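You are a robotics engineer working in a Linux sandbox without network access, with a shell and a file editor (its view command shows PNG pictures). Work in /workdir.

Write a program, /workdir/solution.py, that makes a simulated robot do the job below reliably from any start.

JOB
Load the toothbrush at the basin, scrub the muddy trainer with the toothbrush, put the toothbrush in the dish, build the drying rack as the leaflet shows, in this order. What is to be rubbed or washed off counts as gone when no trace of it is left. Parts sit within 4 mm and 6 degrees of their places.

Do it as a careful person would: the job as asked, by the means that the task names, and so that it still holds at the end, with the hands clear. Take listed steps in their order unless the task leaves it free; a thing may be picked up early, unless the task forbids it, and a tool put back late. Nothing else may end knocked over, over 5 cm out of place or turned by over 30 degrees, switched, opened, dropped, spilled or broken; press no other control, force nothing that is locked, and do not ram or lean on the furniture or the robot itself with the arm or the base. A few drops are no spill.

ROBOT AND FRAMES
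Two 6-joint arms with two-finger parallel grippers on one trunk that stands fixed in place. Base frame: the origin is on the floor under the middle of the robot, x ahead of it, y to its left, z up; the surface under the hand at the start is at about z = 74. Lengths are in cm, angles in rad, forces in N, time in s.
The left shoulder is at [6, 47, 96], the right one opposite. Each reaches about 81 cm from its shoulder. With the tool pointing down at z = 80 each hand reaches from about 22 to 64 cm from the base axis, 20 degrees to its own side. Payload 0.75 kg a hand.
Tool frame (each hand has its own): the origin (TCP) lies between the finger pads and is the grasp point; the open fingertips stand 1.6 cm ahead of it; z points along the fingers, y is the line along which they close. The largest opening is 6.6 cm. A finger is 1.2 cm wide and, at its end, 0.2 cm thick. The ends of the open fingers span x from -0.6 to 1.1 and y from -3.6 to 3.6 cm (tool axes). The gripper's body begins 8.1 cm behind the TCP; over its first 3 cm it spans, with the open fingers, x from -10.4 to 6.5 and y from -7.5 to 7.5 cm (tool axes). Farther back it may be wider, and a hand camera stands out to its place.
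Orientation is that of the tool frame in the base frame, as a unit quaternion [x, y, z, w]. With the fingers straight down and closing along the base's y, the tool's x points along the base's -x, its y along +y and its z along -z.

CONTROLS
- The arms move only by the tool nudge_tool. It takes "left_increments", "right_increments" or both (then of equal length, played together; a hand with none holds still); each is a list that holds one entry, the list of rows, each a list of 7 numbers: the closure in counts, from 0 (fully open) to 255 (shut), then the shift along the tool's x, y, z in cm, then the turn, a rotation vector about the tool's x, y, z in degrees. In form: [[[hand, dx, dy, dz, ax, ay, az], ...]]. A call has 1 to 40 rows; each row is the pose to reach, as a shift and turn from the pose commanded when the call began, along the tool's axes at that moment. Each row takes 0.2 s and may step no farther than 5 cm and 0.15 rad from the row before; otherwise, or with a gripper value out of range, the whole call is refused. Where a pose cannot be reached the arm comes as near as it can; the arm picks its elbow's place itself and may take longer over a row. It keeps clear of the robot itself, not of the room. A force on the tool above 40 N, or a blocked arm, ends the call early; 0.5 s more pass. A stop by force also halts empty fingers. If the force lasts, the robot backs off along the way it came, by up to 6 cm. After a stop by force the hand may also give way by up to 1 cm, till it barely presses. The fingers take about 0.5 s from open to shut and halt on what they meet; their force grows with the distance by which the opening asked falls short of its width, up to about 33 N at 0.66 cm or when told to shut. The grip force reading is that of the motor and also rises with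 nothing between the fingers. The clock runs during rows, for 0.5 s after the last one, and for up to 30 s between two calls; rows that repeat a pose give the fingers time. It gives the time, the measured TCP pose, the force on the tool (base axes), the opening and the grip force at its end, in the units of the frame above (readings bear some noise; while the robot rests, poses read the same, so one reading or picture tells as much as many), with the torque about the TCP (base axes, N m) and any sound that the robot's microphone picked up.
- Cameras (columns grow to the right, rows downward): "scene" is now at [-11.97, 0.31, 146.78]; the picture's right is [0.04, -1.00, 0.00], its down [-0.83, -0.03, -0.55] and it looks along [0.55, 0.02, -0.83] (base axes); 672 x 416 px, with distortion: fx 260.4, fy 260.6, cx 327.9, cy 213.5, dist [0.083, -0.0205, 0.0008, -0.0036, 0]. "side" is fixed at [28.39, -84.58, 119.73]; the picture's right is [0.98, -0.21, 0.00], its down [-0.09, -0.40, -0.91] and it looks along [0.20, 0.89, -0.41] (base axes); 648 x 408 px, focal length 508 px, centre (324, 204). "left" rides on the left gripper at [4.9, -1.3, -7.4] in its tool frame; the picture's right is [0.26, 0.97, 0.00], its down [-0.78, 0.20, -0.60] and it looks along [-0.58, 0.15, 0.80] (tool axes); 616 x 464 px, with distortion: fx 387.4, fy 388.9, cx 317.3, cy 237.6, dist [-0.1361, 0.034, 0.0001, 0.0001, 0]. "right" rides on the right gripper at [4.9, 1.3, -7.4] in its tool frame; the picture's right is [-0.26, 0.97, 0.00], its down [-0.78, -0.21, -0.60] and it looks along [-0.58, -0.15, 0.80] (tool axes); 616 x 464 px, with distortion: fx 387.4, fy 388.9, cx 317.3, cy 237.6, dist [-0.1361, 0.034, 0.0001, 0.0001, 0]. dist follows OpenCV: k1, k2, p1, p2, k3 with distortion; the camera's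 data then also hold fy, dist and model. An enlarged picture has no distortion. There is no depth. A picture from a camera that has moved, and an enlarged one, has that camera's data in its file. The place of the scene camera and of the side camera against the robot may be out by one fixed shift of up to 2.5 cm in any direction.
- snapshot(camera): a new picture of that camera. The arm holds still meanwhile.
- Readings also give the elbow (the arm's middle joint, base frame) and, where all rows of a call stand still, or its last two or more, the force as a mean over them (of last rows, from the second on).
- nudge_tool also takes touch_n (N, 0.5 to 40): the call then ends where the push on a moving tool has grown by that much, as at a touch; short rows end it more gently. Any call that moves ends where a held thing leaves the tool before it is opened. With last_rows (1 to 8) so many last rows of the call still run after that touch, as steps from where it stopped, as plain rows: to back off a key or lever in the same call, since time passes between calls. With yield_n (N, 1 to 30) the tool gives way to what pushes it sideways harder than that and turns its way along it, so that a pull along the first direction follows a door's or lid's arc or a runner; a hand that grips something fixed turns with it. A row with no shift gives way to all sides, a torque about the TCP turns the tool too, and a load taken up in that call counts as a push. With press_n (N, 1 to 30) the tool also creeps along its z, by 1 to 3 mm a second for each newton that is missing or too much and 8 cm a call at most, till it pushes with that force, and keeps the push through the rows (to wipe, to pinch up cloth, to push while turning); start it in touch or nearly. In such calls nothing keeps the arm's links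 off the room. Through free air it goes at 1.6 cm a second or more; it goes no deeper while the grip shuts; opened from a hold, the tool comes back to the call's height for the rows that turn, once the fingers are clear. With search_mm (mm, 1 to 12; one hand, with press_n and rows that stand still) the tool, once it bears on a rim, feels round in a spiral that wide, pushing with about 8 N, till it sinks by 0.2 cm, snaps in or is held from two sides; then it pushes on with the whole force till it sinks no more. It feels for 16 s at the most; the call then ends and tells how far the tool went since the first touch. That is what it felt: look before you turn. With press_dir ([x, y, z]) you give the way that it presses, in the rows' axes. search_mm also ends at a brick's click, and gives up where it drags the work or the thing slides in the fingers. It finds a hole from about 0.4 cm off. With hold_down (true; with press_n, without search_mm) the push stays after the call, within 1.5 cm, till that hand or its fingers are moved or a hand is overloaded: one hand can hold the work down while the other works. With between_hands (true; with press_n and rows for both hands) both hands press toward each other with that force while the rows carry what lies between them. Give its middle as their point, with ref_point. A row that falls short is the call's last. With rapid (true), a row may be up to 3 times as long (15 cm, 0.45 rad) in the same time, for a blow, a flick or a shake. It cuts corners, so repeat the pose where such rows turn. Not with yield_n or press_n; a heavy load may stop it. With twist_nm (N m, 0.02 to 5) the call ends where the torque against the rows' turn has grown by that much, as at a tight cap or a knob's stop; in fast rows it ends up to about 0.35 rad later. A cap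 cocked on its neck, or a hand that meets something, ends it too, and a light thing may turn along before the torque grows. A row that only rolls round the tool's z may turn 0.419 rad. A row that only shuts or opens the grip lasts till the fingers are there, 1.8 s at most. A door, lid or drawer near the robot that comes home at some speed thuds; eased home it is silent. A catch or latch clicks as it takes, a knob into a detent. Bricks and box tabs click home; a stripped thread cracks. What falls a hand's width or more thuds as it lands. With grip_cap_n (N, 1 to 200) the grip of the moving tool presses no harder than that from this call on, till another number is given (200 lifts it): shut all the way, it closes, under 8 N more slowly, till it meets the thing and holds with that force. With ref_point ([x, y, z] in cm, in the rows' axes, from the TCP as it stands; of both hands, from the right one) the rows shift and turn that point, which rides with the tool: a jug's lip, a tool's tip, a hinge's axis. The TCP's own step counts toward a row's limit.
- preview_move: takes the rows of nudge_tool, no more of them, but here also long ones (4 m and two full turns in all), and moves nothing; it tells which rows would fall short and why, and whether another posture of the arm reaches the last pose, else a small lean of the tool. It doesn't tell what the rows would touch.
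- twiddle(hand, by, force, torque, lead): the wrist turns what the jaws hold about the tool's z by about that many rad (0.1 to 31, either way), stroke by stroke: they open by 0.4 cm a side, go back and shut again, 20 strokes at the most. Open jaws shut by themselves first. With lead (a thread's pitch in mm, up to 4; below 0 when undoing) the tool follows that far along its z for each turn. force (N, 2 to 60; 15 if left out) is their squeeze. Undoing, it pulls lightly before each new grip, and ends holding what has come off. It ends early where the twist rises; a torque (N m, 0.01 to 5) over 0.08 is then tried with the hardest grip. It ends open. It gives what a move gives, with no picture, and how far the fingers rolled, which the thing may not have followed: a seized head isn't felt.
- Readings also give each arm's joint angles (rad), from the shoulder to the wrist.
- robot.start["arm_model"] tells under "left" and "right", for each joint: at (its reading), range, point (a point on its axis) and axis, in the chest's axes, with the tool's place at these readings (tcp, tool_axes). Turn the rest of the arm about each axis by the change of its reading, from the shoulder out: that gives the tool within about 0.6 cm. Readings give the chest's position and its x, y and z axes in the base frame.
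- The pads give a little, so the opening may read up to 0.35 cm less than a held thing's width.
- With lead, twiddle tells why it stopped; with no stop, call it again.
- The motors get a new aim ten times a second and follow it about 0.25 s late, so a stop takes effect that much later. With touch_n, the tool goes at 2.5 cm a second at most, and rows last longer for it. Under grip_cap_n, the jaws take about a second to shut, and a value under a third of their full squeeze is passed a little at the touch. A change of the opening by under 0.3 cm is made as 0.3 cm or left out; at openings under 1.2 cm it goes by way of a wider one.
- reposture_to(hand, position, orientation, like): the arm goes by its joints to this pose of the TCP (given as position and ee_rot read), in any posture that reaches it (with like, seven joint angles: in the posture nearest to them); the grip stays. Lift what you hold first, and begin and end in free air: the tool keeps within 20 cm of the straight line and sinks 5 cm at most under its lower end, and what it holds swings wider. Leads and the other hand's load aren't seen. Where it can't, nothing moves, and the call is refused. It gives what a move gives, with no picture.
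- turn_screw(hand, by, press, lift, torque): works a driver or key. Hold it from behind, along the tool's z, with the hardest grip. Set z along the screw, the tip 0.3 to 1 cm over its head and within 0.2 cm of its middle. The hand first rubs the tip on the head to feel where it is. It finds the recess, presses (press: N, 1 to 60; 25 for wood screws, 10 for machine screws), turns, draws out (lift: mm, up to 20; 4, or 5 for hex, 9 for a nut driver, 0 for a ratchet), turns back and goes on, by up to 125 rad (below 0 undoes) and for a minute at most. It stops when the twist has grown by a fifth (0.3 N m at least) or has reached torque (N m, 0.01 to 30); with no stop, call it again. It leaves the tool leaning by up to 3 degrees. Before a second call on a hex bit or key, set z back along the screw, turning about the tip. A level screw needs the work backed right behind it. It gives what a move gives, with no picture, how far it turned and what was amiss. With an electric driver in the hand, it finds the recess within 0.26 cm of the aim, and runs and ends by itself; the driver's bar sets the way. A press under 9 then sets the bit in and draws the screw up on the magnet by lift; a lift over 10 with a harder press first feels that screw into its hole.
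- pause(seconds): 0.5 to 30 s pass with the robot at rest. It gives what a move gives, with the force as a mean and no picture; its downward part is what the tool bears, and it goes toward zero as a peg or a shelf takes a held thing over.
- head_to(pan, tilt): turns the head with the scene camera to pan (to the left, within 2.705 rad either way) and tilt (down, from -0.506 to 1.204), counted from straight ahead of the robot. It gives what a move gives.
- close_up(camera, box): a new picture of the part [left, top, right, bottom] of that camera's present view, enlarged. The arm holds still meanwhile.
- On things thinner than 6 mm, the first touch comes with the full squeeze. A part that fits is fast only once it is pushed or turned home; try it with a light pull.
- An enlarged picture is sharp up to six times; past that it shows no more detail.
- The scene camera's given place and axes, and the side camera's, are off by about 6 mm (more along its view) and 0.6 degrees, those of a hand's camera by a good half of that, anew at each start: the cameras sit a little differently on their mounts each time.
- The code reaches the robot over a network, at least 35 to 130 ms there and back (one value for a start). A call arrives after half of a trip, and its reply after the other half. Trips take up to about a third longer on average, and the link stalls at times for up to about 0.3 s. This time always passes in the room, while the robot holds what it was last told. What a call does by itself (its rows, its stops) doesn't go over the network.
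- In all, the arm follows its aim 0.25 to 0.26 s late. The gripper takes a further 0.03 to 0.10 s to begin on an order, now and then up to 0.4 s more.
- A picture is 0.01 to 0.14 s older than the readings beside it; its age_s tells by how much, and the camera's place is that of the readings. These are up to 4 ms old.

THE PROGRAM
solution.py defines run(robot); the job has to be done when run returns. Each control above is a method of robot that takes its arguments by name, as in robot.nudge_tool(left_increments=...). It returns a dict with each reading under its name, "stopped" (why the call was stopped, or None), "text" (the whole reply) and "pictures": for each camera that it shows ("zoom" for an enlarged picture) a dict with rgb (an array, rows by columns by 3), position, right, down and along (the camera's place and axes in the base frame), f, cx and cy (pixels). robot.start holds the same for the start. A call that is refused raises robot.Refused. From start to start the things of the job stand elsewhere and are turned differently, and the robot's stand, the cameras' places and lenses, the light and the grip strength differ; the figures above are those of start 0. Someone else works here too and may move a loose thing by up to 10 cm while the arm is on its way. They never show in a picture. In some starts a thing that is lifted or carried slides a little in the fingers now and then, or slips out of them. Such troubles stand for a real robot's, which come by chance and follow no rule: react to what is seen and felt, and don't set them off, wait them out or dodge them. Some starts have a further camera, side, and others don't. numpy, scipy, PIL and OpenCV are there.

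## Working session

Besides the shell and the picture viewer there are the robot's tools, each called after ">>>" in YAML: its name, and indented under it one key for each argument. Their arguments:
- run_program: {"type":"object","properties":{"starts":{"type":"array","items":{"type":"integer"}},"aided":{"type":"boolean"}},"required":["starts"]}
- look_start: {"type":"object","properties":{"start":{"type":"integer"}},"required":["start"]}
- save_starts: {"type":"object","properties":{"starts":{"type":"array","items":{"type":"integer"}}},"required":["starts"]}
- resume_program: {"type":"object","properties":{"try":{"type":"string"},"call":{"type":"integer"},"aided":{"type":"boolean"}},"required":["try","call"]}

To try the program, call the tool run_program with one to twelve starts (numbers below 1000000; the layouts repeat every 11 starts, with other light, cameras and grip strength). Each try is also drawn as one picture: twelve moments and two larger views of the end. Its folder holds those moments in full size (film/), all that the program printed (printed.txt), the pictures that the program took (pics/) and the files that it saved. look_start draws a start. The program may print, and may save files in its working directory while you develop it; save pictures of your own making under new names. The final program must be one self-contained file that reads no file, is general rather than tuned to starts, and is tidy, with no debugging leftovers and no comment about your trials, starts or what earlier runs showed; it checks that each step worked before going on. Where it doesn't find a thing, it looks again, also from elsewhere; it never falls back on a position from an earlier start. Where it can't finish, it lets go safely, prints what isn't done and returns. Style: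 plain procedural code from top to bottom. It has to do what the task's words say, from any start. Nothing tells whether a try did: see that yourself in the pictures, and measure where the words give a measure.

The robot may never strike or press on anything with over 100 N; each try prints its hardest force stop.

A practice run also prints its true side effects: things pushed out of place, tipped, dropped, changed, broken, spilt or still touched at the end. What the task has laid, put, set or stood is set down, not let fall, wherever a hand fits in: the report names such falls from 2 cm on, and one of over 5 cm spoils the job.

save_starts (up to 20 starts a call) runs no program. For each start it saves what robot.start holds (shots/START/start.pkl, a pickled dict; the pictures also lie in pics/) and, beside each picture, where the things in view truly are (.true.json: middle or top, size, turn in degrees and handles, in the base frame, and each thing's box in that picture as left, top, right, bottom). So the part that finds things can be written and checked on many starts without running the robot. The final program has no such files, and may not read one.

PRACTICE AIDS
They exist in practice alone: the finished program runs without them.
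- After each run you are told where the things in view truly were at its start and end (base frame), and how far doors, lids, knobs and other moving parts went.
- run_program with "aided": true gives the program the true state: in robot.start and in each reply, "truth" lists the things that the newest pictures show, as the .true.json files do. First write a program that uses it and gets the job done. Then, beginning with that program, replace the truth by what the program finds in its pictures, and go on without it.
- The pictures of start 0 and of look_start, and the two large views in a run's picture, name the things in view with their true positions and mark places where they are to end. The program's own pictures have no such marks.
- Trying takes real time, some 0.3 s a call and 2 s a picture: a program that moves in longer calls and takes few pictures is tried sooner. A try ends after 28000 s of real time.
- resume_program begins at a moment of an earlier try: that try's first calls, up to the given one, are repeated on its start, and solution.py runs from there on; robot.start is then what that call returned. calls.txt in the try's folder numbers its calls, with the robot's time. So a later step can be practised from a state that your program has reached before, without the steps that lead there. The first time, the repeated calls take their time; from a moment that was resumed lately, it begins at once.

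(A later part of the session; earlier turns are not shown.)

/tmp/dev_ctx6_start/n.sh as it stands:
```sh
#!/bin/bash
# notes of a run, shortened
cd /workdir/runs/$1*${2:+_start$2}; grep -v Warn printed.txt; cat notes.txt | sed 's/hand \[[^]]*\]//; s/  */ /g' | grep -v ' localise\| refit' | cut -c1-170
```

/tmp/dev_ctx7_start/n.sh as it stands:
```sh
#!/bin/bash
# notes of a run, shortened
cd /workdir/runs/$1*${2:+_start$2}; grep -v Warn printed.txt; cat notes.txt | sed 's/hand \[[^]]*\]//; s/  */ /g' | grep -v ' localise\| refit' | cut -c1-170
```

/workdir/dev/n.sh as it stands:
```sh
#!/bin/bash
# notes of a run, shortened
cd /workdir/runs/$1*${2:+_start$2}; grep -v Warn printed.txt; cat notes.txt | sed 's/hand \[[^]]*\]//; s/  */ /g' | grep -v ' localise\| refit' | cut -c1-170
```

```bash
cd /workdir/dev; ls; wc -l p*.py; ./n.sh 036 39 | tail -40; cat /workdir/runs/036_start39/printed.txt | tail -30
```

```text
an_move.py
armfit.py
armfit2.py
armfit3.py
ba1.py
ba2.py
build.sh
calls.py
cam.py
colstat.py
crops.py
crops2.py
d_aid.py
dv.py
dv2.py
ed.py
errs.pkl
final.py
fing.py
fric.py
kin.py
lay.py
leaf.py
leaf_rect.png
leafchk.py
mudmap.py
n.sh
p1_geom.py
p2_shapes.py
p3_see.py
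p4_arm.py
p5_find.py
p6_plan.py
p7_ready.py
p8_grasp.py
p9_carry.py
pa_wash.py
pb_job.py
r1.py
r10.py
r11.py
r12.py
r13.py
r14.py
r15.py
r16.py
r17.py
r18.py
r19.py
r2.py
r20.py
r21.py
r3.py
r4.py
r5.py
r6.py
r7.py
r8.py
r9.py
redump.py
replay.py
res.sh
rests.py
score.py
scrubs.sh
shapes_dev.py
sim.py
t_dev.py
t_hooks.py
t_look.py
t_move.py
t_plan.py
t_plan2.py
t_ready.py
t_spot.py
theta.pkl
v1.py
  128 p1_geom.py
  143 p2_shapes.py
  201 p3_see.py
  177 p4_arm.py
  306 p5_find.py
  155 p6_plan.py
   88 p7_ready.py
  148 p8_grasp.py
  277 p9_carry.py
  160 pa_wash.py
  144 pb_job.py
 1927 total
 273 look right trainer thing [-0.03 0.02 0. -0. 0. 0.1 ] 0.96 1697 #125 err [ 0.13 -0.01 0. ] yaw 1.2/1.0 tilt 0.0/0
 275 look toothbrush thing [-0.01 -0.03 -0.04 0.77 0.06 0.13] 1.00 1309 #127 err [ 0.02 -0.04 0.07] yaw 91.6/92.0 tilt 17.0/161
 277 mud 0 0.071977675 #128
 277 bare 0.52 [ 1.24 -0.55 0.02] [ 0. 1.03 -0.68]
 298 look right trainer thing [ 0.01 0. 0. -0. -0. 0.02] 0.94 1801 #134 err [ 0.13 -0.01 0. ] yaw 1.2/1.0 tilt 0.0/0
 301 look toothbrush thing [ 0.09 -0.01 0.07 0.1 0.01 0.25] 1.00 1294 #136 err [-0.01 0.03 0.11] yaw 92.2/93.0 tilt 17.5/161
 302 mud 0 0.06404731 #137
 302 bare 0.43 [ 0.98 -0.08 0.55] [-0.11 1.07 -0.91]
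 324 look right trainer thing [-0.07 0.02 0. -0. 0. 0.06] 0.96 1747 #143 err [0.16 0.01 0. ] yaw 1.3/1.0 tilt 0.0/0
 326 look toothbrush thing [ 0.05 -0.01 0.12 -0.06 0.01 0.1 ] 1.00 1280 #145 err [-0.06 -0.01 0.03] yaw 91.9/92.0 tilt 17.7/161
 328 mud 0 0.071354 #146
 335 look toothbrush thing [-0.03 -0.01 0.15 -0. 0.06 0. ] 0.96 739 #149 err [0.15 0. 0.11] yaw 173.0/173.0 tilt 2.5/178
 339 down [ 0.04 0.03 -0.1 0.01 -0.1 0.13] 0.00
 342 saved w2 after call 154
 346 measure dish [-0. -0. -0. -0. -0. -0.02] 0.98 1048 #158 err [ 0.12 0.02 -0.8 ] yaw -7.0/-97.0 tilt 0.0/0
 347 measure toothbrush [-0.01 -0. -0. 0. 0. -0.64] 0.95 861 #159 err [ 0.11 0.02 -0.05] yaw 172.4/173.0 tilt 2.3/177
 348 measure right trainer [ 0. 0.01 0. -0. -0. -0.06] 0.95 1075 #160 err [0.16 0.02 0. ] yaw 1.2/1.0 tilt 0.0/0
 348 == toothbrush off by 0.01 False [ -0.01 0. 0. -0. 0. 179.39]
 348 saved w3 after call 160
 349 == right trainer off by 28.73 False [-0.59 28.71 -0.86 -0. -0. -0.17]
 349 move right trainer -0.00
 349 left [-5.19 -2.29 7.62] [-0.01 -0.33 -0.95] [39.79 0.8 74.86] [0. 0. 0. 0. 0. 0.]
 354 look right trainer thing [ 0.63 0.53 0. -0. -0. -0.78] 0.12 1725 #164 err [-6.21 -1.45 0. ] yaw 0.4/0.0 tilt 0.0/0
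 355 look right trainer thing [ 2.25 2.58 2.11 -11.69 14.35 -16.83] 0.22 958 #164 err [-3.14 1.45 1.84] yaw -17.3/0.0 tilt 18.4/0
 355 MISHAP the right trainer isn't seen where it should be
 360 measure left trainer [-0.01 0.01 0. -0. -0. 0.03] 0.90 1028 #168 err [0.16 0.02 0. ] yaw 0.2/0.0 tilt 0.0/0
 361 measure right trainer [-0.67 0.74 -0. -0. 0. 1.61] 0.15 1061 #169 err [-7.5 -1.24 0. ] yaw 2.8/0.0 tilt 0.0/0
 364 search right trainer True 0.49 [46.5 32. 74. ]
 366 measure right trainer [ -0.53 2.24 0. -0. -0. -21.46] 0.14 735 #171 err [-0.07 2.74 0. ] yaw -21.5/0.0 tilt 0.0/0
 366 search right trainer True 0.43 [46.5 31.75 74. ]
 367 measure right trainer [ -0.59 2.39 0. -0. 0. -20.57] 0.14 735 #172 err [-0.13 2.64 0. ] yaw -20.6/0.0 tilt 0.0/0
 367 search right trainer True 0.23 [ 86.5 -11.75 74. ]
 369 measure right trainer [-1.26 -0.35 0. -0. -0. -2.34] 0.18 974 #173 err [ 39.2 -43.6 0. ] yaw -70.3/0.0 tilt 0.0/0
 390 measure right trainer [-0.07 0.06 -0. -0. -0. 0.13] 0.05 2321 #186 err [-6.91 -1.92 0. ] yaw 1.3/0.0 tilt 0.0/0
 396 search right trainer True 0.49 [46.5 32. 74. ]
 402 measure right trainer [ -1.13 1.51 0. 0. 0. -20.48] 0.19 1736 #188 err [-0.67 2.01 0. ] yaw -20.5/0.0 tilt 0.0/0
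 402 search right trainer True 0.43 [46.5 31.75 74. ]
 407 measure right trainer [ -1.13 1.65 0. 0. 0. -19.82] 0.20 1759 #189 err [-0.67 1.9 0. ] yaw -19.8/0.0 tilt 0.0/0
 407 search right trainer True 0.23 [ 86.5 -11.75 74. ]
 411 measure right trainer [-0.19 0.49 -0. 0. -0. 7.58] 0.25 1989 #190 err [ 40.27 -42.76 -0. ] yaw -60.4/0.0 tilt 0.0/0
  File "solution.py", line 1912, in do_job
    build(world, order)
    ~~~~~^^^^^^^^^^^^^^
  File "solution.py", line 1881, in build
    if not persist(world, bring, thing) and not in_place(world, thing):
           ~~~~~~~^^^^^^^^^^^^^^^^^^^^^
  File "solution.py", line 1869, in persist
    if step(world, *arguments):
       ~~~~^^^^^^^^^^^^^^^^^^^
  File "solution.py", line 1829, in bring
    at_hand(world, thing['name'])
    ~~~~~~~^^^^^^^^^^^^^^^^^^^^^^
  File "solution.py", line 1457, in at_hand
    search(world, thing, more)
    ~~~~~~^^^^^^^^^^^^^^^^^^^^
  File "solution.py", line 1411, in search
    for score, T, over in sightings(world, thing, view, [0] + table if flat else (1.5, 5, 9, 16))
                          ~~~~~~~~~^^^^^^^^^^^^^^^^^^^^^^^^^^^^^^^^^^^^^^^^^^^^^^^^^^^^^^^^^^^^^^
  File "solution.py", line 1391, in sightings
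    score, T = spot(plan, left, dict(thing, lying=raised(thing['lying'], lift)))
               ~~~~^^^^^^^^^^^^^^^^^^^^^^^^^^^^^^^^^^^^^^^^^^^^^^^^^^^^^^^^^^^^^
  File "solution.py", line 745, in spot
    found = [match(rough, small, thing, pose([*near, TABLE], rz(yaw * DEG)) @ thing['lying'], reach)
             ~~~~~^^^^^^^^^^^^^^^^^^^^^^^^^^^^^^^^^^^^^^^^^^^^^^^^^^^^^^^^^^^^^^^^^^^^^^^^^^^^^^^^^^
  File "solution.py", line 723, in match
    window = dict(plan, centre=plan['centre'] - low, valid=np.ones((high - low)[::-1], bool))
                                                           ~~~~~~~^^^^^^^^^^^^^^^^^^^^^^^^^^
    a = empty(shape, dtype, order, device=device)
numpy._core._exceptions._ArrayMemoryError: Unable to allocate 2.63 TiB for an array with shape (1022582, 2826878) and data type bool
```

```bash
cd /workdir/dev; cat p5_find.py
```

```text
# ---------------------------------------------------------------- finding the things

# Colours against the table's white: the logarithms of red over green, of blue over green and of green.
COLOURS = ((TEAL, (-.65, .01, -.42)), (TEAL, (-.9, .02, -.8)), (TEAL, (-.4, .01, -.3)), (WOOD, (.17, -.33, -.45)),
           (CLOTH, (-.3, .33, -1)), (CLOTH, (-.15, .15, -1.15)), (RED, (.55, -.12, -.88)), (RED, (.3, -.05, -.7)),
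           (YELLOW, (.16, -1.1, -.26)), (GREEN, (-.66, -.39, -.6)), (GREEN, (-.35, -.25, -.45)),
           (SOLE, (-.12, .01, -1.1)), (GREY, (-.07, .06, -.5)), (GREY, (-.08, .08, -.8)), (PLAIN, (0, 0, 0)),
           (PLAIN, (0, -.04, -.35)), (PLAIN, (0, -.1, -.7)), (PLAIN, (0, 0, -1.2)), (PLAIN, (0, 0, -1.9)),
           (PLAIN, (-.2, -.15, -.35)))
MISTAKEN = {SOLE: (SOLE, CLOTH, PLAIN), WOOD: (WOOD, YELLOW)}


def new_things():
    """Each thing's kind, shape and the pose in which it lies about, over its own spot of the table."""
    flat = np.eye(4)
    lying = pose([0, 0, 0.6], rx(np.pi / 2)) @ pose([0, 0, -8.25])
    table = (('tray', 'tray', tray_shape(), flat), ('basin', 'basin', basin_shape(), flat),
             ('dish', 'dish', dish_shape(), flat), ('toothbrush', 'brush', brush_shape(), pose([0, 0, 2.03])),
             ('left trainer', 'trainer', trainer_shape(1), flat), ('right trainer', 'trainer', trainer_shape(-1), flat),
             ('frame1', 'frame', frame_shape(), lying), ('frame2', 'frame', frame_shape(), lying),
             ('rail1', 'rail', rail_shape(), pose([0, 0, 0.9])), ('rail2', 'rail', rail_shape(), pose([0, 0, 0.9])),
             ('left insole', 'insole', insole_shape(1), pose([0, 0, 1.6])),
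             ('right insole', 'insole', insole_shape(-1), pose([0, 0, 1.6])))
    return {name: dict(name=name, kind=kind, shape=shape, lying=rest, side=-1 if 'right' in name else 1, T=None,
                       flat=True, lost=True, moves=0, searches=0)
            for name, kind, shape, rest in table}


def plan_view(view, span=(-85, 85), scale=4.0):
    """The picture as if its camera looked straight down, so that a thing looks alike wherever it lies in the span of y."""
    place = eye(view)[:3, 3]
    plan = dict(body=dict(T=pose(place, np.array([[0, -1.0, 0], [-1, 0, 0], [0, 0, -1]]))), mount=np.eye(4),
                f=np.full(2, scale * (place[2] - TABLE)), centre=scale * np.array([85 - place[1], 98 - place[0]]))
    size = (int(80 * scale), int(165 * scale))
    ground = on_level(plan, np.mgrid[:size[0], :size[1]][::-1].transpose(1, 2, 0), TABLE).reshape(*size, 3)
    pixels = np.float32(np.clip(project(view, ground), -9, 9999))
    deck = DECK_X + max(DECK_X - place[0], 0) * (DECK_Z - TABLE) / (place[2] - DECK_Z)
    plan['valid'] = (sample(view['valid'], pixels, False) & (ground[..., 0] > deck + 1)
                     & (ground[..., 1] > span[0]) & (ground[..., 1] < span[1]))
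    plan['image'] = cv2.remap(view['image'], pixels[..., 0], pixels[..., 1], cv2.INTER_LINEAR)
    bright = plan['valid'] & (np.abs(ground[..., 1]) < 55) & (plan['image'].min(-1) > 0.8)
    if bright.any():
        plan['image'] /= np.median(plan['image'][bright], axis=0)
    return plan


def table_span(view):
    """From which y to which the white table is seen."""
    plan = plan_view(view)
    white = plan['valid'] & (plan['image'].min(-1) > 0.72) & (np.ptp(plan['image'], axis=-1) < 0.07)
    x, y, _ = on_level(plan, np.argwhere(ndimage.binary_opening(white, iterations=3))[:, ::-1], TABLE).T
    counts, edges = np.histogram(y[x < 70], np.arange(-85.1, 86))
    seen = edges[:-1][counts > 320]
    return (seen.min() + 2, seen.max() - 1) if len(seen) else (-85, 85)


def likeness(view):
    """For each tint, how like it each pixel is, from -1 to 1; 0 where the picture tells nothing."""
    logs = np.log(np.maximum(view['image'], 0) + 0.02)
    colours = np.stack([logs[..., 0] - logs[..., 1], logs[..., 2] - logs[..., 1], logs[..., 1] * 0.3], -1)
    far = np.stack([np.linalg.norm(colours - np.float32(colour) * (1, 1, 0.3), axis=-1) for _, colour in COLOURS])
    tints = np.array([tint for tint, _ in COLOURS])
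    return {tint: np.float32(np.clip((far[tints != tint].min(0) - far[tints == tint].min(0)) / 0.05, -1, 1)
                             * view['valid']) for tint in set(tints) - {PLAIN}}


def match(plan, maps, thing, T, reach):
    """How well the thing, turned as at T, fits the plan at best within so many cm of T, and its pose there."""
    scale = plan['f'][0] / (eye(plan)[2, 3] - TABLE)
    corners = project(plan, apply(T, np.concatenate([piece[2] for piece in thing['shape']])))
    low, high = np.int32(corners.min(0) - 1.5 * scale), np.int32(corners.max(0) + 1.5 * scale)
    window = dict(plan, centre=plan['centre'] - low, valid=np.ones((high - low)[::-1], bool))
    labels, total, weight = paint(window, [dict(thing, T=T)])[0], 0, 0
    labels[labels == LIT] = GREY
    slack = int(reach * scale)
    for tint in set(np.unique(labels)) & set(maps):
        inside = np.uint8(labels == tint)
        around = cv2.dilate(inside, np.ones((int(scale) * 2 + 1,) * 2, np.uint8)) * (labels < 0)
        template = np.float32(inside - 0.4 * around * inside.sum() / max(around.sum(), 1))
        area = cv2.warpAffine(maps[tint], np.float32([[1, 0, slack - low[0]], [0, 1, slack - low[1]]]),
                              tuple((high - low + 2 * slack).tolist()), flags=cv2.INTER_NEAREST, borderValue=-1)
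        total = total + cv2.matchTemplate(area, template, cv2.TM_CCORR) / np.sqrt(inside.sum())
        weight += 1.4 * np.sqrt(inside.sum())
    row, column = np.unravel_index(total.argmax(), total.shape)
    shift = np.array([slack - row, slack - column, 0]) / scale * (eye(plan)[2, 3] - T[2, 3]) / (eye(plan)[2, 3] - TABLE)
    return total.max() / weight, moved(T, shift)


def spot(plan, maps, thing, near=(50, 0), reach=70):
    """Searches the plan for the thing lying about. Gives how well it fits, up to 1, and its pose."""
    rough = dict(plan, f=plan['f'] / 2, centre=(plan['centre'] - 0.5) / 2)
    small = {tint: cv2.resize(plane, None, fx=0.5, fy=0.5, interpolation=cv2.INTER_AREA) for tint, plane in maps.items()}
    period = dict(basin=1, tray=90, dish=180, rail=180).get(thing['kind'], 360)
    found = [match(rough, small, thing, pose([*near, TABLE], rz(yaw * DEG)) @ thing['lying'], reach)
             for yaw in np.arange(0, period, 6) - period // 2]
    found = [match(plan, maps, thing, T, 5) for _, T in sorted(found, key=lambda pair: -pair[0])[:6]]
    T = max(found, key=lambda pair: pair[0])[1]
    return max((match(plan, maps, thing, moved(T, [0, 0, 0, 0, 0, yaw * DEG]), 1.5) for yaw in range(-5, 6)),
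               key=lambda pair: pair[0])


def strike_out(plan, maps, things, overlaid=False):
    """Takes what these things cover out of the maps. If they may hide or bear another, only their own tints go."""
    labels = paint(plan, things)[0]
    covered = ndimage.binary_dilation(labels >= 0)
    for tint, plane in maps.items():
        if overlaid:
            alike = (labels >= 0) & np.isin(labels % len(TINTS), MISTAKEN.get(tint, tint))
            plane[covered] = np.maximum(plane[covered], 0)
            plane[ndimage.binary_dilation(alike, iterations=2)] = 0
        else:
            plane[covered] = np.minimum(plane[covered], -0.3)


def coloured_points(view, things, body):
    """Points on the things in view, or on the one that is the body, with their tints."""
    labels, pieces = paint(view, things)
    random, places, tints = np.random.default_rng(0), [], []
    for number, tint, pixels, corners in pieces:
        if tint in dict(COLOURS) and tint != PLAIN and (body is view['body'] or body is things[number]):
            count = int(np.sqrt(min(cv2.contourArea(np.float32(pixels)), 40000)) / 3) + 1
            inner = apply(eye(view), random.dirichlet(np.full(len(corners), 1.2 / len(corners)), count) @ corners)
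            inner = inner[sample(labels, project(view, inner), -1) == number * len(TINTS) + tint]
            places += list(inner)
            tints += [tint] * len(inner)
    chosen = random.permutation(len(places))[:600]
    return np.reshape(places, (-1, 3))[chosen], np.array(tints)[chosen]


def roughly(views, things, body, cover):
    """Brings a body, known to that covariance, to where the things' colours fall on those of the pictures."""
    clues = [(view, likeness(view), *coloured_points(view, things, body)) for view in views]
    clues = [clue for clue in clues if len(clue[2]) >= 20]
    random, centre, mean, spread = np.random.default_rng(0), body['T'][:3, 3], np.zeros(6), cover
    for blur in (10, 8, 6, 5, 4, 3, 2, 2) if clues else ():
        steps = random.multivariate_normal(mean, spread, 700)
        turns = Rotation.from_rotvec(steps[:, 3:]).as_matrix()
        score = -0.002 * np.einsum('ni,ij,nj->n', steps, np.linalg.inv(cover), steps)
        for view, maps, places, tints in clues:
            if body is view['body']:
                pixels = project(view, (places - centre - steps[:, None, :3]) @ turns + centre)
            else:
                pixels = project(view, (places - centre) @ turns.transpose(0, 2, 1) + centre + steps[:, None, :3])
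            score += sum(sample(cv2.GaussianBlur(maps[tint], (0, 0), blur), pixels[:, tints == tint], -0.2).sum(1)
                         for tint in set(tints)) / len(places)
        best = steps[np.argsort(-score)[:40]]
        mean, spread = best.mean(0), 1.3 * np.cov(best.T) + 0.001 * cover
    body['T'] = moved(body['T'], mean)


# ---------------------------------------------------------------- looking

ON_TABLE = np.array([1, 1, 0, 0, 0, 4 * DEG])
SCENE_SPREAD = np.r_[[1.5] * 3, [0.7 * DEG] * 3]


def placed(world):
    """The things that have been seen, if only where they are no more."""
    return [thing for thing in world['things'].values() if thing['T'] is not None]


def known(world):
    return [thing for thing in world['things'].values() if not thing['lost']]


def corners_of(thing, T=None):
    return apply(thing['T'] if T is None else T, np.concatenate([piece[2] for piece in thing['shape']]))


def arm_shape(arm):
    """The whole arm as pieces in the base frame."""
    T, places = tool(arm), apply(footing(arm), chain(arm['hand'], arm['q'] + arm['errors'][:6])[1])
    ball = np.r_[box(*[(-2.8, 2.8)] * 3), 4.3 * np.eye(3), -4.3 * np.eye(3)]
    links = [np.r_[a + ball * size, b + ball] for a, b, size in ((places[1] - (0, 0, 8), places[1], 2),
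                                                                 (places[1], places[2], 1.2), (*places[2:4], 1.5))]
    return [(3, HIDING, points) for points in links + [
        apply(T, piece[2]) for piece in hand_shape() + finger_shape(arm['width'], HIDING)]]


def screen(view, shapes, margin):
    """Marks what these shapes hide, and so many pixels around it, as unseen."""
    hidden = np.uint8(paint(view, shapes)[0] >= 0)
    view['valid'] = view['valid'] & (cv2.dilate(hidden, np.ones((2 * margin + 1,) * 2, np.uint8)) == 0)
    return view


def scene_view(world, points=None):
    """The scene camera's picture; of the given points, an enlarged one."""
    scene, robot = world['scene'], world['robot']
    if points is None:
        picture = robot.snapshot(camera='scene')['pictures']['scene']
    else:
        lens = scene['lens']
        K = np.array([[lens['f'], 0, lens['cx']], [0, lens.get('fy', lens['f']), lens['cy']], [0, 0, 1]])
        pixels = cv2.projectPoints(apply(inverse(scene['T']), points), np.zeros(3), np.zeros(3), K,
                                   np.array(lens.get('dist', np.zeros(5)), float))[0][:, 0]
        size = np.array(lens['rgb'].shape[1::-1], float)
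        half = size * np.clip(((np.ptp(pixels, axis=0) + 10) / size).max(), 1 / 6, 1) / 2
        middle = np.clip((pixels.min(0) + pixels.max(0)) / 2, half, size - half)
        picture = robot.close_up(camera='scene', box=np.r_[middle - half, middle + half].tolist())['pictures']['zoom']
    view = make_view(picture, scene, np.eye(4))
    deck = dict(T=np.eye(4), shape=[(3, HIDING, box((0, DECK_X + 0.4), (-70, 70), [DECK_Z]))])
    arms = [dict(T=np.eye(4), shape=arm_shape(arm)) for arm in world['arms'].values()]
    return screen(view, arms + [deck], int(view['f'][0] / 200))


def hand_view(world, arm, picture=None, q=None):
    picture = picture or world['robot'].snapshot(camera=arm['hand'])['pictures'][arm['hand']]
    q = arm['q'] if q is None else q
    view = make_view(picture, dict(T=tool(arm, q), q=q), arm['mount'])
    others = [dict(T=np.eye(4), shape=arm_shape(other)) for other in world['arms'].values() if other is not arm]
    return screen(view, others + [dict(T=view['body']['T'], shape=finger_shape(arm['width'], HIDING))], 5)


def spans_for(view, spread):
    """Search widths in pixels, from one that covers this spread of a hand's pose down to the finest."""
    widest = np.clip(3 * view['f'][0] * (spread[:3].max() / 20 + spread[3:].max()), 6, 24)
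    return [span for span in (24, 16, 10, 6, 4, 3) if span <= widest * 1.3]


def localise(world, arm, view):
    """Finds the hand's true pose from the things in its picture and learns from it. Tells whether they fitted."""
    body, things = view['body'], known(world)
    body['T'] = tool(arm, body['q'])
    A = error_terms(arm, body['q'])
    cover = A @ arm['cover'] @ A.T + np.diag(np.r_[[0.15] * 3, [0.3 * DEG] * 3] ** 2)
    spread = np.sqrt(np.diag(cover))
    if spread[:3].max() > 0.6:
        roughly([view], things, body, cover)
    steady = [thing for thing in things if thing is not arm['held']]
    spans = spans_for(view, spread)
    fit([view], things, [(body, spread)], spans[:-2], only=[thing for thing in steady if thing['kind'] != 'tray'])
    result = fit([view], things, [(body, np.r_[[1] * 3, [2 * DEG] * 3])], (6, 4, 3), only=steady)
    seen = result['seen'] * [thing is not arm['held'] for thing in things]
    note('localise', arm['hand'], gap(tool(arm, body['q']), body['T']) * [1, 1, 1, 57, 57, 57], seen.sum(), seen @ result['share'] / (seen.sum() + 1))
    if seen.sum() < 500 or seen @ result['share'] < 0.7 * seen.sum():
        body['T'] = tool(arm, body['q'])
        return False
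    arm['looks'].append(dict(q=body['q'], T=body['T'], cover=result['cover']))
    calibrate(arm)
    return True


def line_up(world, view):
    """Shifts the scene camera, and all that it has found, so that the deck's dark edge is seen where it is."""
    xs = DECK_X + np.arange(-5, 5, 0.1)
    pixels = project(view, box(xs, range(-40, 41, 2), [DECK_Z])).reshape(len(xs), -1, 2)
    light = ndimage.gaussian_filter1d(np.median(sample(view['image'].mean(-1), pixels), axis=1), 2)
    for body in [world['scene']] + placed(world):
        body['T'] = moved(body['T'], [DECK_X - xs[np.diff(light).argmax()], 0, 0])


def survey(world):
    """Finds all the things, and the scene camera's true pose by their sizes. Tells whether it has found them all."""
    things, picture = world['things'], world['robot'].snapshot(camera='scene')['pictures']['scene']
    scene = world['scene'] = dict(T=camera_pose(picture), lens=picture)
    line_up(world, scene_view(world))
    whole = world['view'] = scene_view(world)
    world['span'] = table_span(whole)
    plan = plan_view(whole, world['span'])
    maps = likeness(plan)
    for thing in things.values():
        score, thing['T'] = spot(plan, maps, thing)
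        if score < 0.2:
            thing.update(T=None, lost=True)
        else:
            strike_out(plan, maps, [thing])
    found = placed(world)
    views = [scene_view(world, corners_of(thing)) for thing in found]
    fit(views, found, [(thing, ON_TABLE) for thing in found if thing['kind'] != 'tray'], (20, 14, 8))
    for kind in ('trainer', 'insole'):
        pair = [thing for thing in found if thing['kind'] == kind]
        own = [view for view, thing in zip(views, found) if thing['kind'] == kind]
        poses = max((refitted(own, pair, order) for order in ([T['T'] for T in pair], [T['T'] for T in pair[::-1]])),
                    key=lambda trial: trial[0])[1]
        for thing, T in zip(pair, poses):
            thing['T'] = T
    free = [(thing, ON_TABLE) for thing in found if thing['kind'] != 'tray'] + [(scene, SCENE_SPREAD)]
    fit(views, found, free, (12, 8, 5), only=[thing for thing, _ in free])
    if things['tray']['T'] is not None:
        seat_tray(views[:1], things['tray'])
    result = fit(views, found, [(thing, ON_TABLE) for thing in found] + [(scene, SCENE_SPREAD)], (5, 4, 3, 3))
    note('survey', result['share'])
    line_up(world, whole)
    for thing, share in zip(found, result['share']):
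        thing['lost'] = share < 0.55
    return len(known(world)) == len(things)


def refitted(views, things, poses):
    """How well the things fit from these poses on, and where they end."""
    trial = [dict(thing, T=T) for thing, T in zip(things, poses)]
    if not trial:
        return 0, []
    result = fit(views, trial, [(thing, ON_TABLE) for thing in trial], (12, 8, 5, 3, 2))
    note('refit', result['share'])
    return result['share'].mean(), [thing['T'] for thing in trial]


def seat_tray(views, tray):
    """The tray's ribs repeat and its outline is square, so it is fitted from several poses."""
    starts = [tray['T'] @ pose([x, 0, 0], rz(yaw)) for yaw in (0, np.pi / 2) for x in (0, -0.8, 0.8)]
    T = max((refitted(views, [tray], [T]) for T in starts), key=lambda trial: trial[0])[1][0]
    tray['T'] = T if T[0, 0] > 0 else T @ pose(R=rz(np.pi))
```

```bash
cd /workdir/dev; cat p8_grasp.py p7_ready.py
```

```text
# ---------------------------------------------------------------- choosing grasps

def pointing_at(place, R, opening, depth):
    """The tool turned as R, pointing at the place, with its open fingers reaching so deep below it."""
    lowest = (finger_points(opening) @ R[2]).min()
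    return pose(np.array(place) - R[:, 2] * (lowest + depth) / R[2, 2], R)


def grasps_of(thing):
    """Ways to take the thing: the tool's pose in its frame, the opening, the width held and what speaks against it.

    The unsure ones hold it less truly, which counts against them when it is put in its place.
    """
    kind, found = thing['kind'], []

    def add(place, R, opening, depth, width, cost, unsure=0.0):
        G = inverse(thing['lying']) @ pointing_at(apply(thing['lying'], place), R, opening, depth)
        found.append(dict(G=G, place=np.array(place), opening=opening, width=width, cost=cost, unsure=unsure,
                          sink=max(0.35 - depth, 0), drift=np.zeros(6), failed=False))

    for yaw in (0, 180):
        for pitch in range(-55, 56, 5):
            slant = (pitch / 50) ** 2
            if kind == 'brush':
                add((7.3 if yaw else 7.8, 0, 0.48), aim(yaw, pitch), 3.0, 0.45, 1.2, 0.5 * slant + 0.2)
                for x in (-5.5, -3.5, -1.5):
                    add((x, 0, 0.35), aim(yaw, pitch), 3.0, 1.0 if abs(pitch) < 30 else 0.7, 1.1, 0.3 * slant - 0.03 * x)
            elif kind == 'rail' and abs(pitch) <= 45:
                for ys, leans, opening, cost in (((-7, -3.5, 0, 3.5, 7), (-15, 0, 15), 2.8, 0),
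                                                 ((-9, -4.5, 0, 4.5, 9), (-24, -12, 12, 24), 2.0, 1)):
                    for y, lean in itertools.product(ys, leans):
                        add((0, y, 0), aim(yaw + 90, pitch, lean), opening, 0.75, 1.2,
                            0.4 * slant + (y / 8) ** 2 + abs(lean) / 40 + cost)
            elif kind == 'insole' and abs(pitch) <= 45:
                for depth, most, cost in ((1.3, 45, 0), (0.7, 15, 1), (0.14, 0, 2)):
                    if abs(pitch) <= most:
                        add((-2.5, thing['side'] * 0.15, 0.2), aim(yaw, pitch), OPEN, depth, 5.9, 0.6 * slant + cost)
            elif kind == 'trainer' and abs(pitch) <= 40:
                for wall, lean, flare, cost in ((thing['side'], 19, 2.6, 0), (-thing['side'], 14, 1, 0.3)):
                    R = rz(wall * flare * DEG) @ rx(wall * lean * DEG) @ aim(yaw, pitch)
                    add((-5.2, wall * 2.5, 7.0), R, 2.5, 1.3, 0.35, 0.6 * slant + cost)
            elif kind == 'frame':
                bars = [(x, z, 0, 1.4, abs(x) / 10) for x in (-3, 0, 3) for z in (5.2, 12.2)]
                legs = [(x, z, 90, width, cost) for x in (-6, 6)
                        for z, width, cost in ((1.3, 1.4, 0.7), (8.7, 1.4, 0.4), (15.2, 2.6, 0.7))]
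                for (x, z, across, width, cost), lean in itertools.product(bars + legs, (-22, -11, 0, 11, 22)):
                    add((x, 0, z), aim(yaw + across, pitch, lean), width + (1.2 if lean else 1.6), 0.45 + abs(lean) / 400,
                        width, 0.4 * slant + cost + (lean / 25) ** 2,
                        0.4 * slant + cost + (0 if z == 12.2 and not lean else 1.5))
    tree = cKDTree(skin(thing['shape'], 0.25) if kind == 'frame' else thing['skin'])

    def clear(grasp, points, room):
        return np.isinf(tree.query(apply(grasp['G'], points), distance_upper_bound=room)[0]).all()

    return [grasp for grasp in found if clear(grasp, BODY_SKIN, 1.2)
            and (kind != 'frame' or clear(grasp, finger_points(grasp['opening']), 0.3))]


def backed(T, distance):
    """T drawn up between the open fingers' planes; drawn straight back where the fingers lie over each other."""
    way = np.array([0, 0, 1]) - T[:3, 1] * T[2, 1] if abs(T[2, 1]) < 0.7 else -T[:3, 2]
    return moved(T, way / length(way) * distance)


def comfort(arm, T, opening, top):
    """How well the arm gets down to T with this opening, by reach and room: under 0 not at all, 1 at best."""
    if ease(arm, T) <= 0 or above(top, apply(T, finger_points(opening))) < 0.05:
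        return -1.0
    q = joints_to(arm, T)
    swing = np.abs(joints_to(arm, within_reach(arm, raised(T, 12))) - q).max()
    value = min(ease(arm, T) / 0.6, (ease(arm, backed(T, 3)) + 0.15) / 0.6, (1.3 - swing) / 0.5, 1.0)
    for distance in (0, 3, 6):
        if value > 0:
            room = above(top, arm_points(arm, joints_to(arm, backed(T, distance))))
            value = min(value, (room - 0.3) / 1.5)
    return value


def worth(comforts, cost):
    return -np.inf if min(comforts) <= 0 else -sum((1 - value) ** 2 for value in comforts) - cost


def cost_of(grasp, final):
    return grasp['cost'] + final * grasp['unsure']


def holds(world, thing, T, top, final=False):
    """The arms and grasps that can take or leave the thing at T, with their comfort, best first."""
    rated = [(arm, grasp, comfort(arm, T @ grasp['G'], grasp['opening'], top))
             for arm in world['arms'].values() for grasp in thing['grasps']]
    return sorted([hold for hold in rated if hold[2] > 0], key=lambda hold: -worth(hold[2:], cost_of(hold[1], final)))


def best_between(options, T, top, final, least=-np.inf):
    """Of the holds at one end of a move, the best that also serves at its other end T: worth, arm, grasp."""
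    best = (-np.inf, None, None)
    for arm, grasp, value in options:
        cost = cost_of(grasp, final)
        if worth([value], cost) > max(best[0], least):
            total = worth([value, comfort(arm, T @ grasp['G'], grasp['opening'], top)], cost)
            best = max(best, (total, arm, grasp), key=lambda option: option[0])
    return best


def stopovers(world, thing, goal):
    """Free places where the thing can be left on its way, to be taken anew: on the rack, else on the table."""
    things, kind, found = world['things'], thing['kind'], []
    if kind in ('trainer', 'insole'):
        top = heights(world, [other for other in things.values() if other is thing or other['kind'] != kind], 1.0)
        spots = box([0], (-5.6, 5.6), [0]) if kind == 'trainer' else box((0, -1.5), np.arange(-7.5, 7.6, 1.5), [0])
        found += [(things['tray']['T'] @ pose(spot + (0, 0, goal[2, 3] - TABLE)), top) for spot in spots]
    if kind != 'insole':
        lying = pose([0, 0, 0.6], thing['T'][:3, :3]) if kind == 'brush' else thing['lying']
        top = heights(world, [thing], 2.0)
        found += [(pose([x, y, TABLE], rz(yaw * DEG)) @ lying, top)
                  for x in range(30, 68, 3) for y in np.arange(world['span'][0] + 15, world['span'][1] - 15, 4)
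                  for yaw in ((-20, 0, 20) if kind == 'trainer' else range(0, 360, 30))]
    return [T for T, top in found if above(top, apply(T, thing['skin'])) > -0.3]


def next_move(world, thing, goals):
    """The arm and the grasp with which to take the thing, and the pose to bring it to: a goal or a stopover."""
    top = heights(world, [thing])
    here = holds(world, thing, thing['T'], top)
    best = max([(*best_between(here, goal, top, True), goal) for goal in goals], key=lambda move: move[0])
    if best[0] < -0.9:
        there = [hold for goal in goals for hold in some_of(holds(world, thing, goal, top, True), 16)]
        for T in stopovers(world, thing, goals[0]):
            detour = 0.6 + length(gap(thing['T'], T)[:3]) / 200
            second = best_between(there, T, top, True, best[0] + detour)[0] - detour
            if second > best[0]:
                first, arm, grasp = best_between(some_of(here, 24), T, top, False, 2 * (best[0] - second))
                best = max(best, (0.5 * first + second, arm, grasp, T), key=lambda move: move[0])
    note('move', thing['name'], best[0])
    if best[0] == -np.inf:
        raise Mishap("no arm can bring the %s to its place" % thing['name'])
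    return best[1:]


def some_of(options, count):
    """For each arm, so many of the holds, spread over the better ones."""
    chosen = []
    for hand in SIDE:
        own = [hold for hold in options if hold[0]['hand'] == hand][:4 * count]
        chosen += own[::len(own) // count + 1]
    return chosen


# ---------------------------------------------------------------- getting ready

def parking(arm):
    return pose([27, -62 * SIDE[arm['hand']], 108], aim(0))


def prepare(thing):
    """Gives the thing its grasps, and its forms as found, in the hand and as laid down."""
    spacing = 1.0 if thing['kind'] in ('trainer', 'insole', 'tray', 'basin') else 0.5
    thing['skin'] = skin(thing['shape'], spacing)
    thing['grasps'] = grasps_of(thing)
    for form, slopes in (('hanging', (0.24, 0.055)), ('resting', (0, 0.055))):
        shape = insole_shape(thing['side'], *slopes) if thing['kind'] == 'insole' else thing['shape']
        thing[form] = dict(shape=shape, skin=skin(shape, spacing))


def new_world(robot):
    world = dict(robot=robot, things=new_things(), fixtures=[], wet=False, random=np.random.default_rng(0),
                 arms={hand: new_arm(hand, robot.start) for hand in SIDE})
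    for thing in world['things'].values():
        prepare(thing)
    take_readings(world, robot.start)
    for arm in world['arms'].values():
        arm['order'] = arm['q'] + sag(arm['q'])
    return world


def lookouts(world, arm, marks, count):
    """Poses high over the things, unlike each other, from which the hand's camera sees many of the marks."""
    top, found = heights(world, margin=5), []
    for _ in range(6000):
        place = world['random'].uniform([26, -55, 90], [58, 55, 104])
        T = pose(place, aim(*world['random'].uniform([-70, -25, -25], [70, 25, 25]) + [35 * SIDE[arm['hand']], 0, 0]))
        if len(found) < 400 and ease(arm, T) > 0.6 and above(top, apply(T, np.r_[BODY_SKIN, FINGER_SKIN])) > 7:
            local = apply(inverse(T @ arm['mount']), marks)
            x, y = (local[:, :2] / np.maximum(local[:, 2:], 1e-3)).T
            found.append((((np.abs(x) < 0.7) & (y > -0.55) & (y < 0.1) & (local[:, 2] < 45)).sum(), T))
    found = [T for seen, T in sorted(found, key=lambda pair: -pair[0])[:5 * count ** 2] if seen]
    chosen = found[:1]
    while 0 < len(chosen) < count:
        chosen.append(max(found, key=lambda T: min(
            length((joints_to(arm, T) - joints_to(arm, other)) * (2, 2, 1.5, 1, 1, 0.4)) for other in chosen)))
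    return chosen


def learn_arm(world, arm):
    """Looks at the things from several poses, to learn where the hand's camera and the tool truly are."""
    pictures = []
    marks = np.concatenate([apply(thing['T'], world['random'].choice(thing['skin'], 12)) for thing in known(world)])
    for T in lookouts(world, arm, marks, 6):
        swing_to(world, arm, joints_to(arm, T))
        pictures.append((world['robot'].snapshot(camera=arm['hand'])['pictures'][arm['hand']], arm['q']))
    swing_to(world, arm, joints_to(arm, parking(arm)))
    mount = dict(T=arm['mount'])
    fingers = dict(T=np.eye(4), shape=finger_shape(arm['width'], BLACK))
    fit([make_view(picture, mount, np.eye(4)) for picture, _ in pictures], [fingers],
        [(mount, np.r_[[0.3] * 3, [0.25 * DEG] * 3])], (30, 20, 12, 6, 3, 3))
    note('mount', gap(arm['mount'], mount['T']))
    arm['mount'] = mount['T']
    views = [hand_view(world, arm, picture, q) for picture, q in pictures]
    for _ in range(2):
        views = [view for view in views if not localise(world, arm, view)]
    note('errors', arm['errors'] * np.r_[[57] * 6, 1, 1, 1, 57, 57])


def get_ready(world):
    """Parks the arms, finds the things and learns the arms' errors. What isn't found is looked for from elsewhere."""
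    for arm in world['arms'].values():
        swing_to(world, arm, joints_to(arm, parking(arm)))
        arm['parked'] = True
    for pan in (0.12, -0.12, None):
        if survey(world) or pan is None:
            break
        world['robot'].head_to(pan=pan, tilt=1.0)
    if len(known(world)) < 4:
        raise Mishap("the things of the job aren't found")
    for arm in world['arms'].values():
        for _ in range(3):
            if len(arm['looks']) < 3:
                learn_arm(world, arm)
        if len(arm['looks']) < 3:
            raise Mishap("the %s hand's camera doesn't see the things" % arm['hand'])
    for name, thing in world['things'].items():
        if thing['lost'] and not persist(world, at_hand, name):
            raise Mishap('the %s is not found' % name)
    add_fixtures(world)
```

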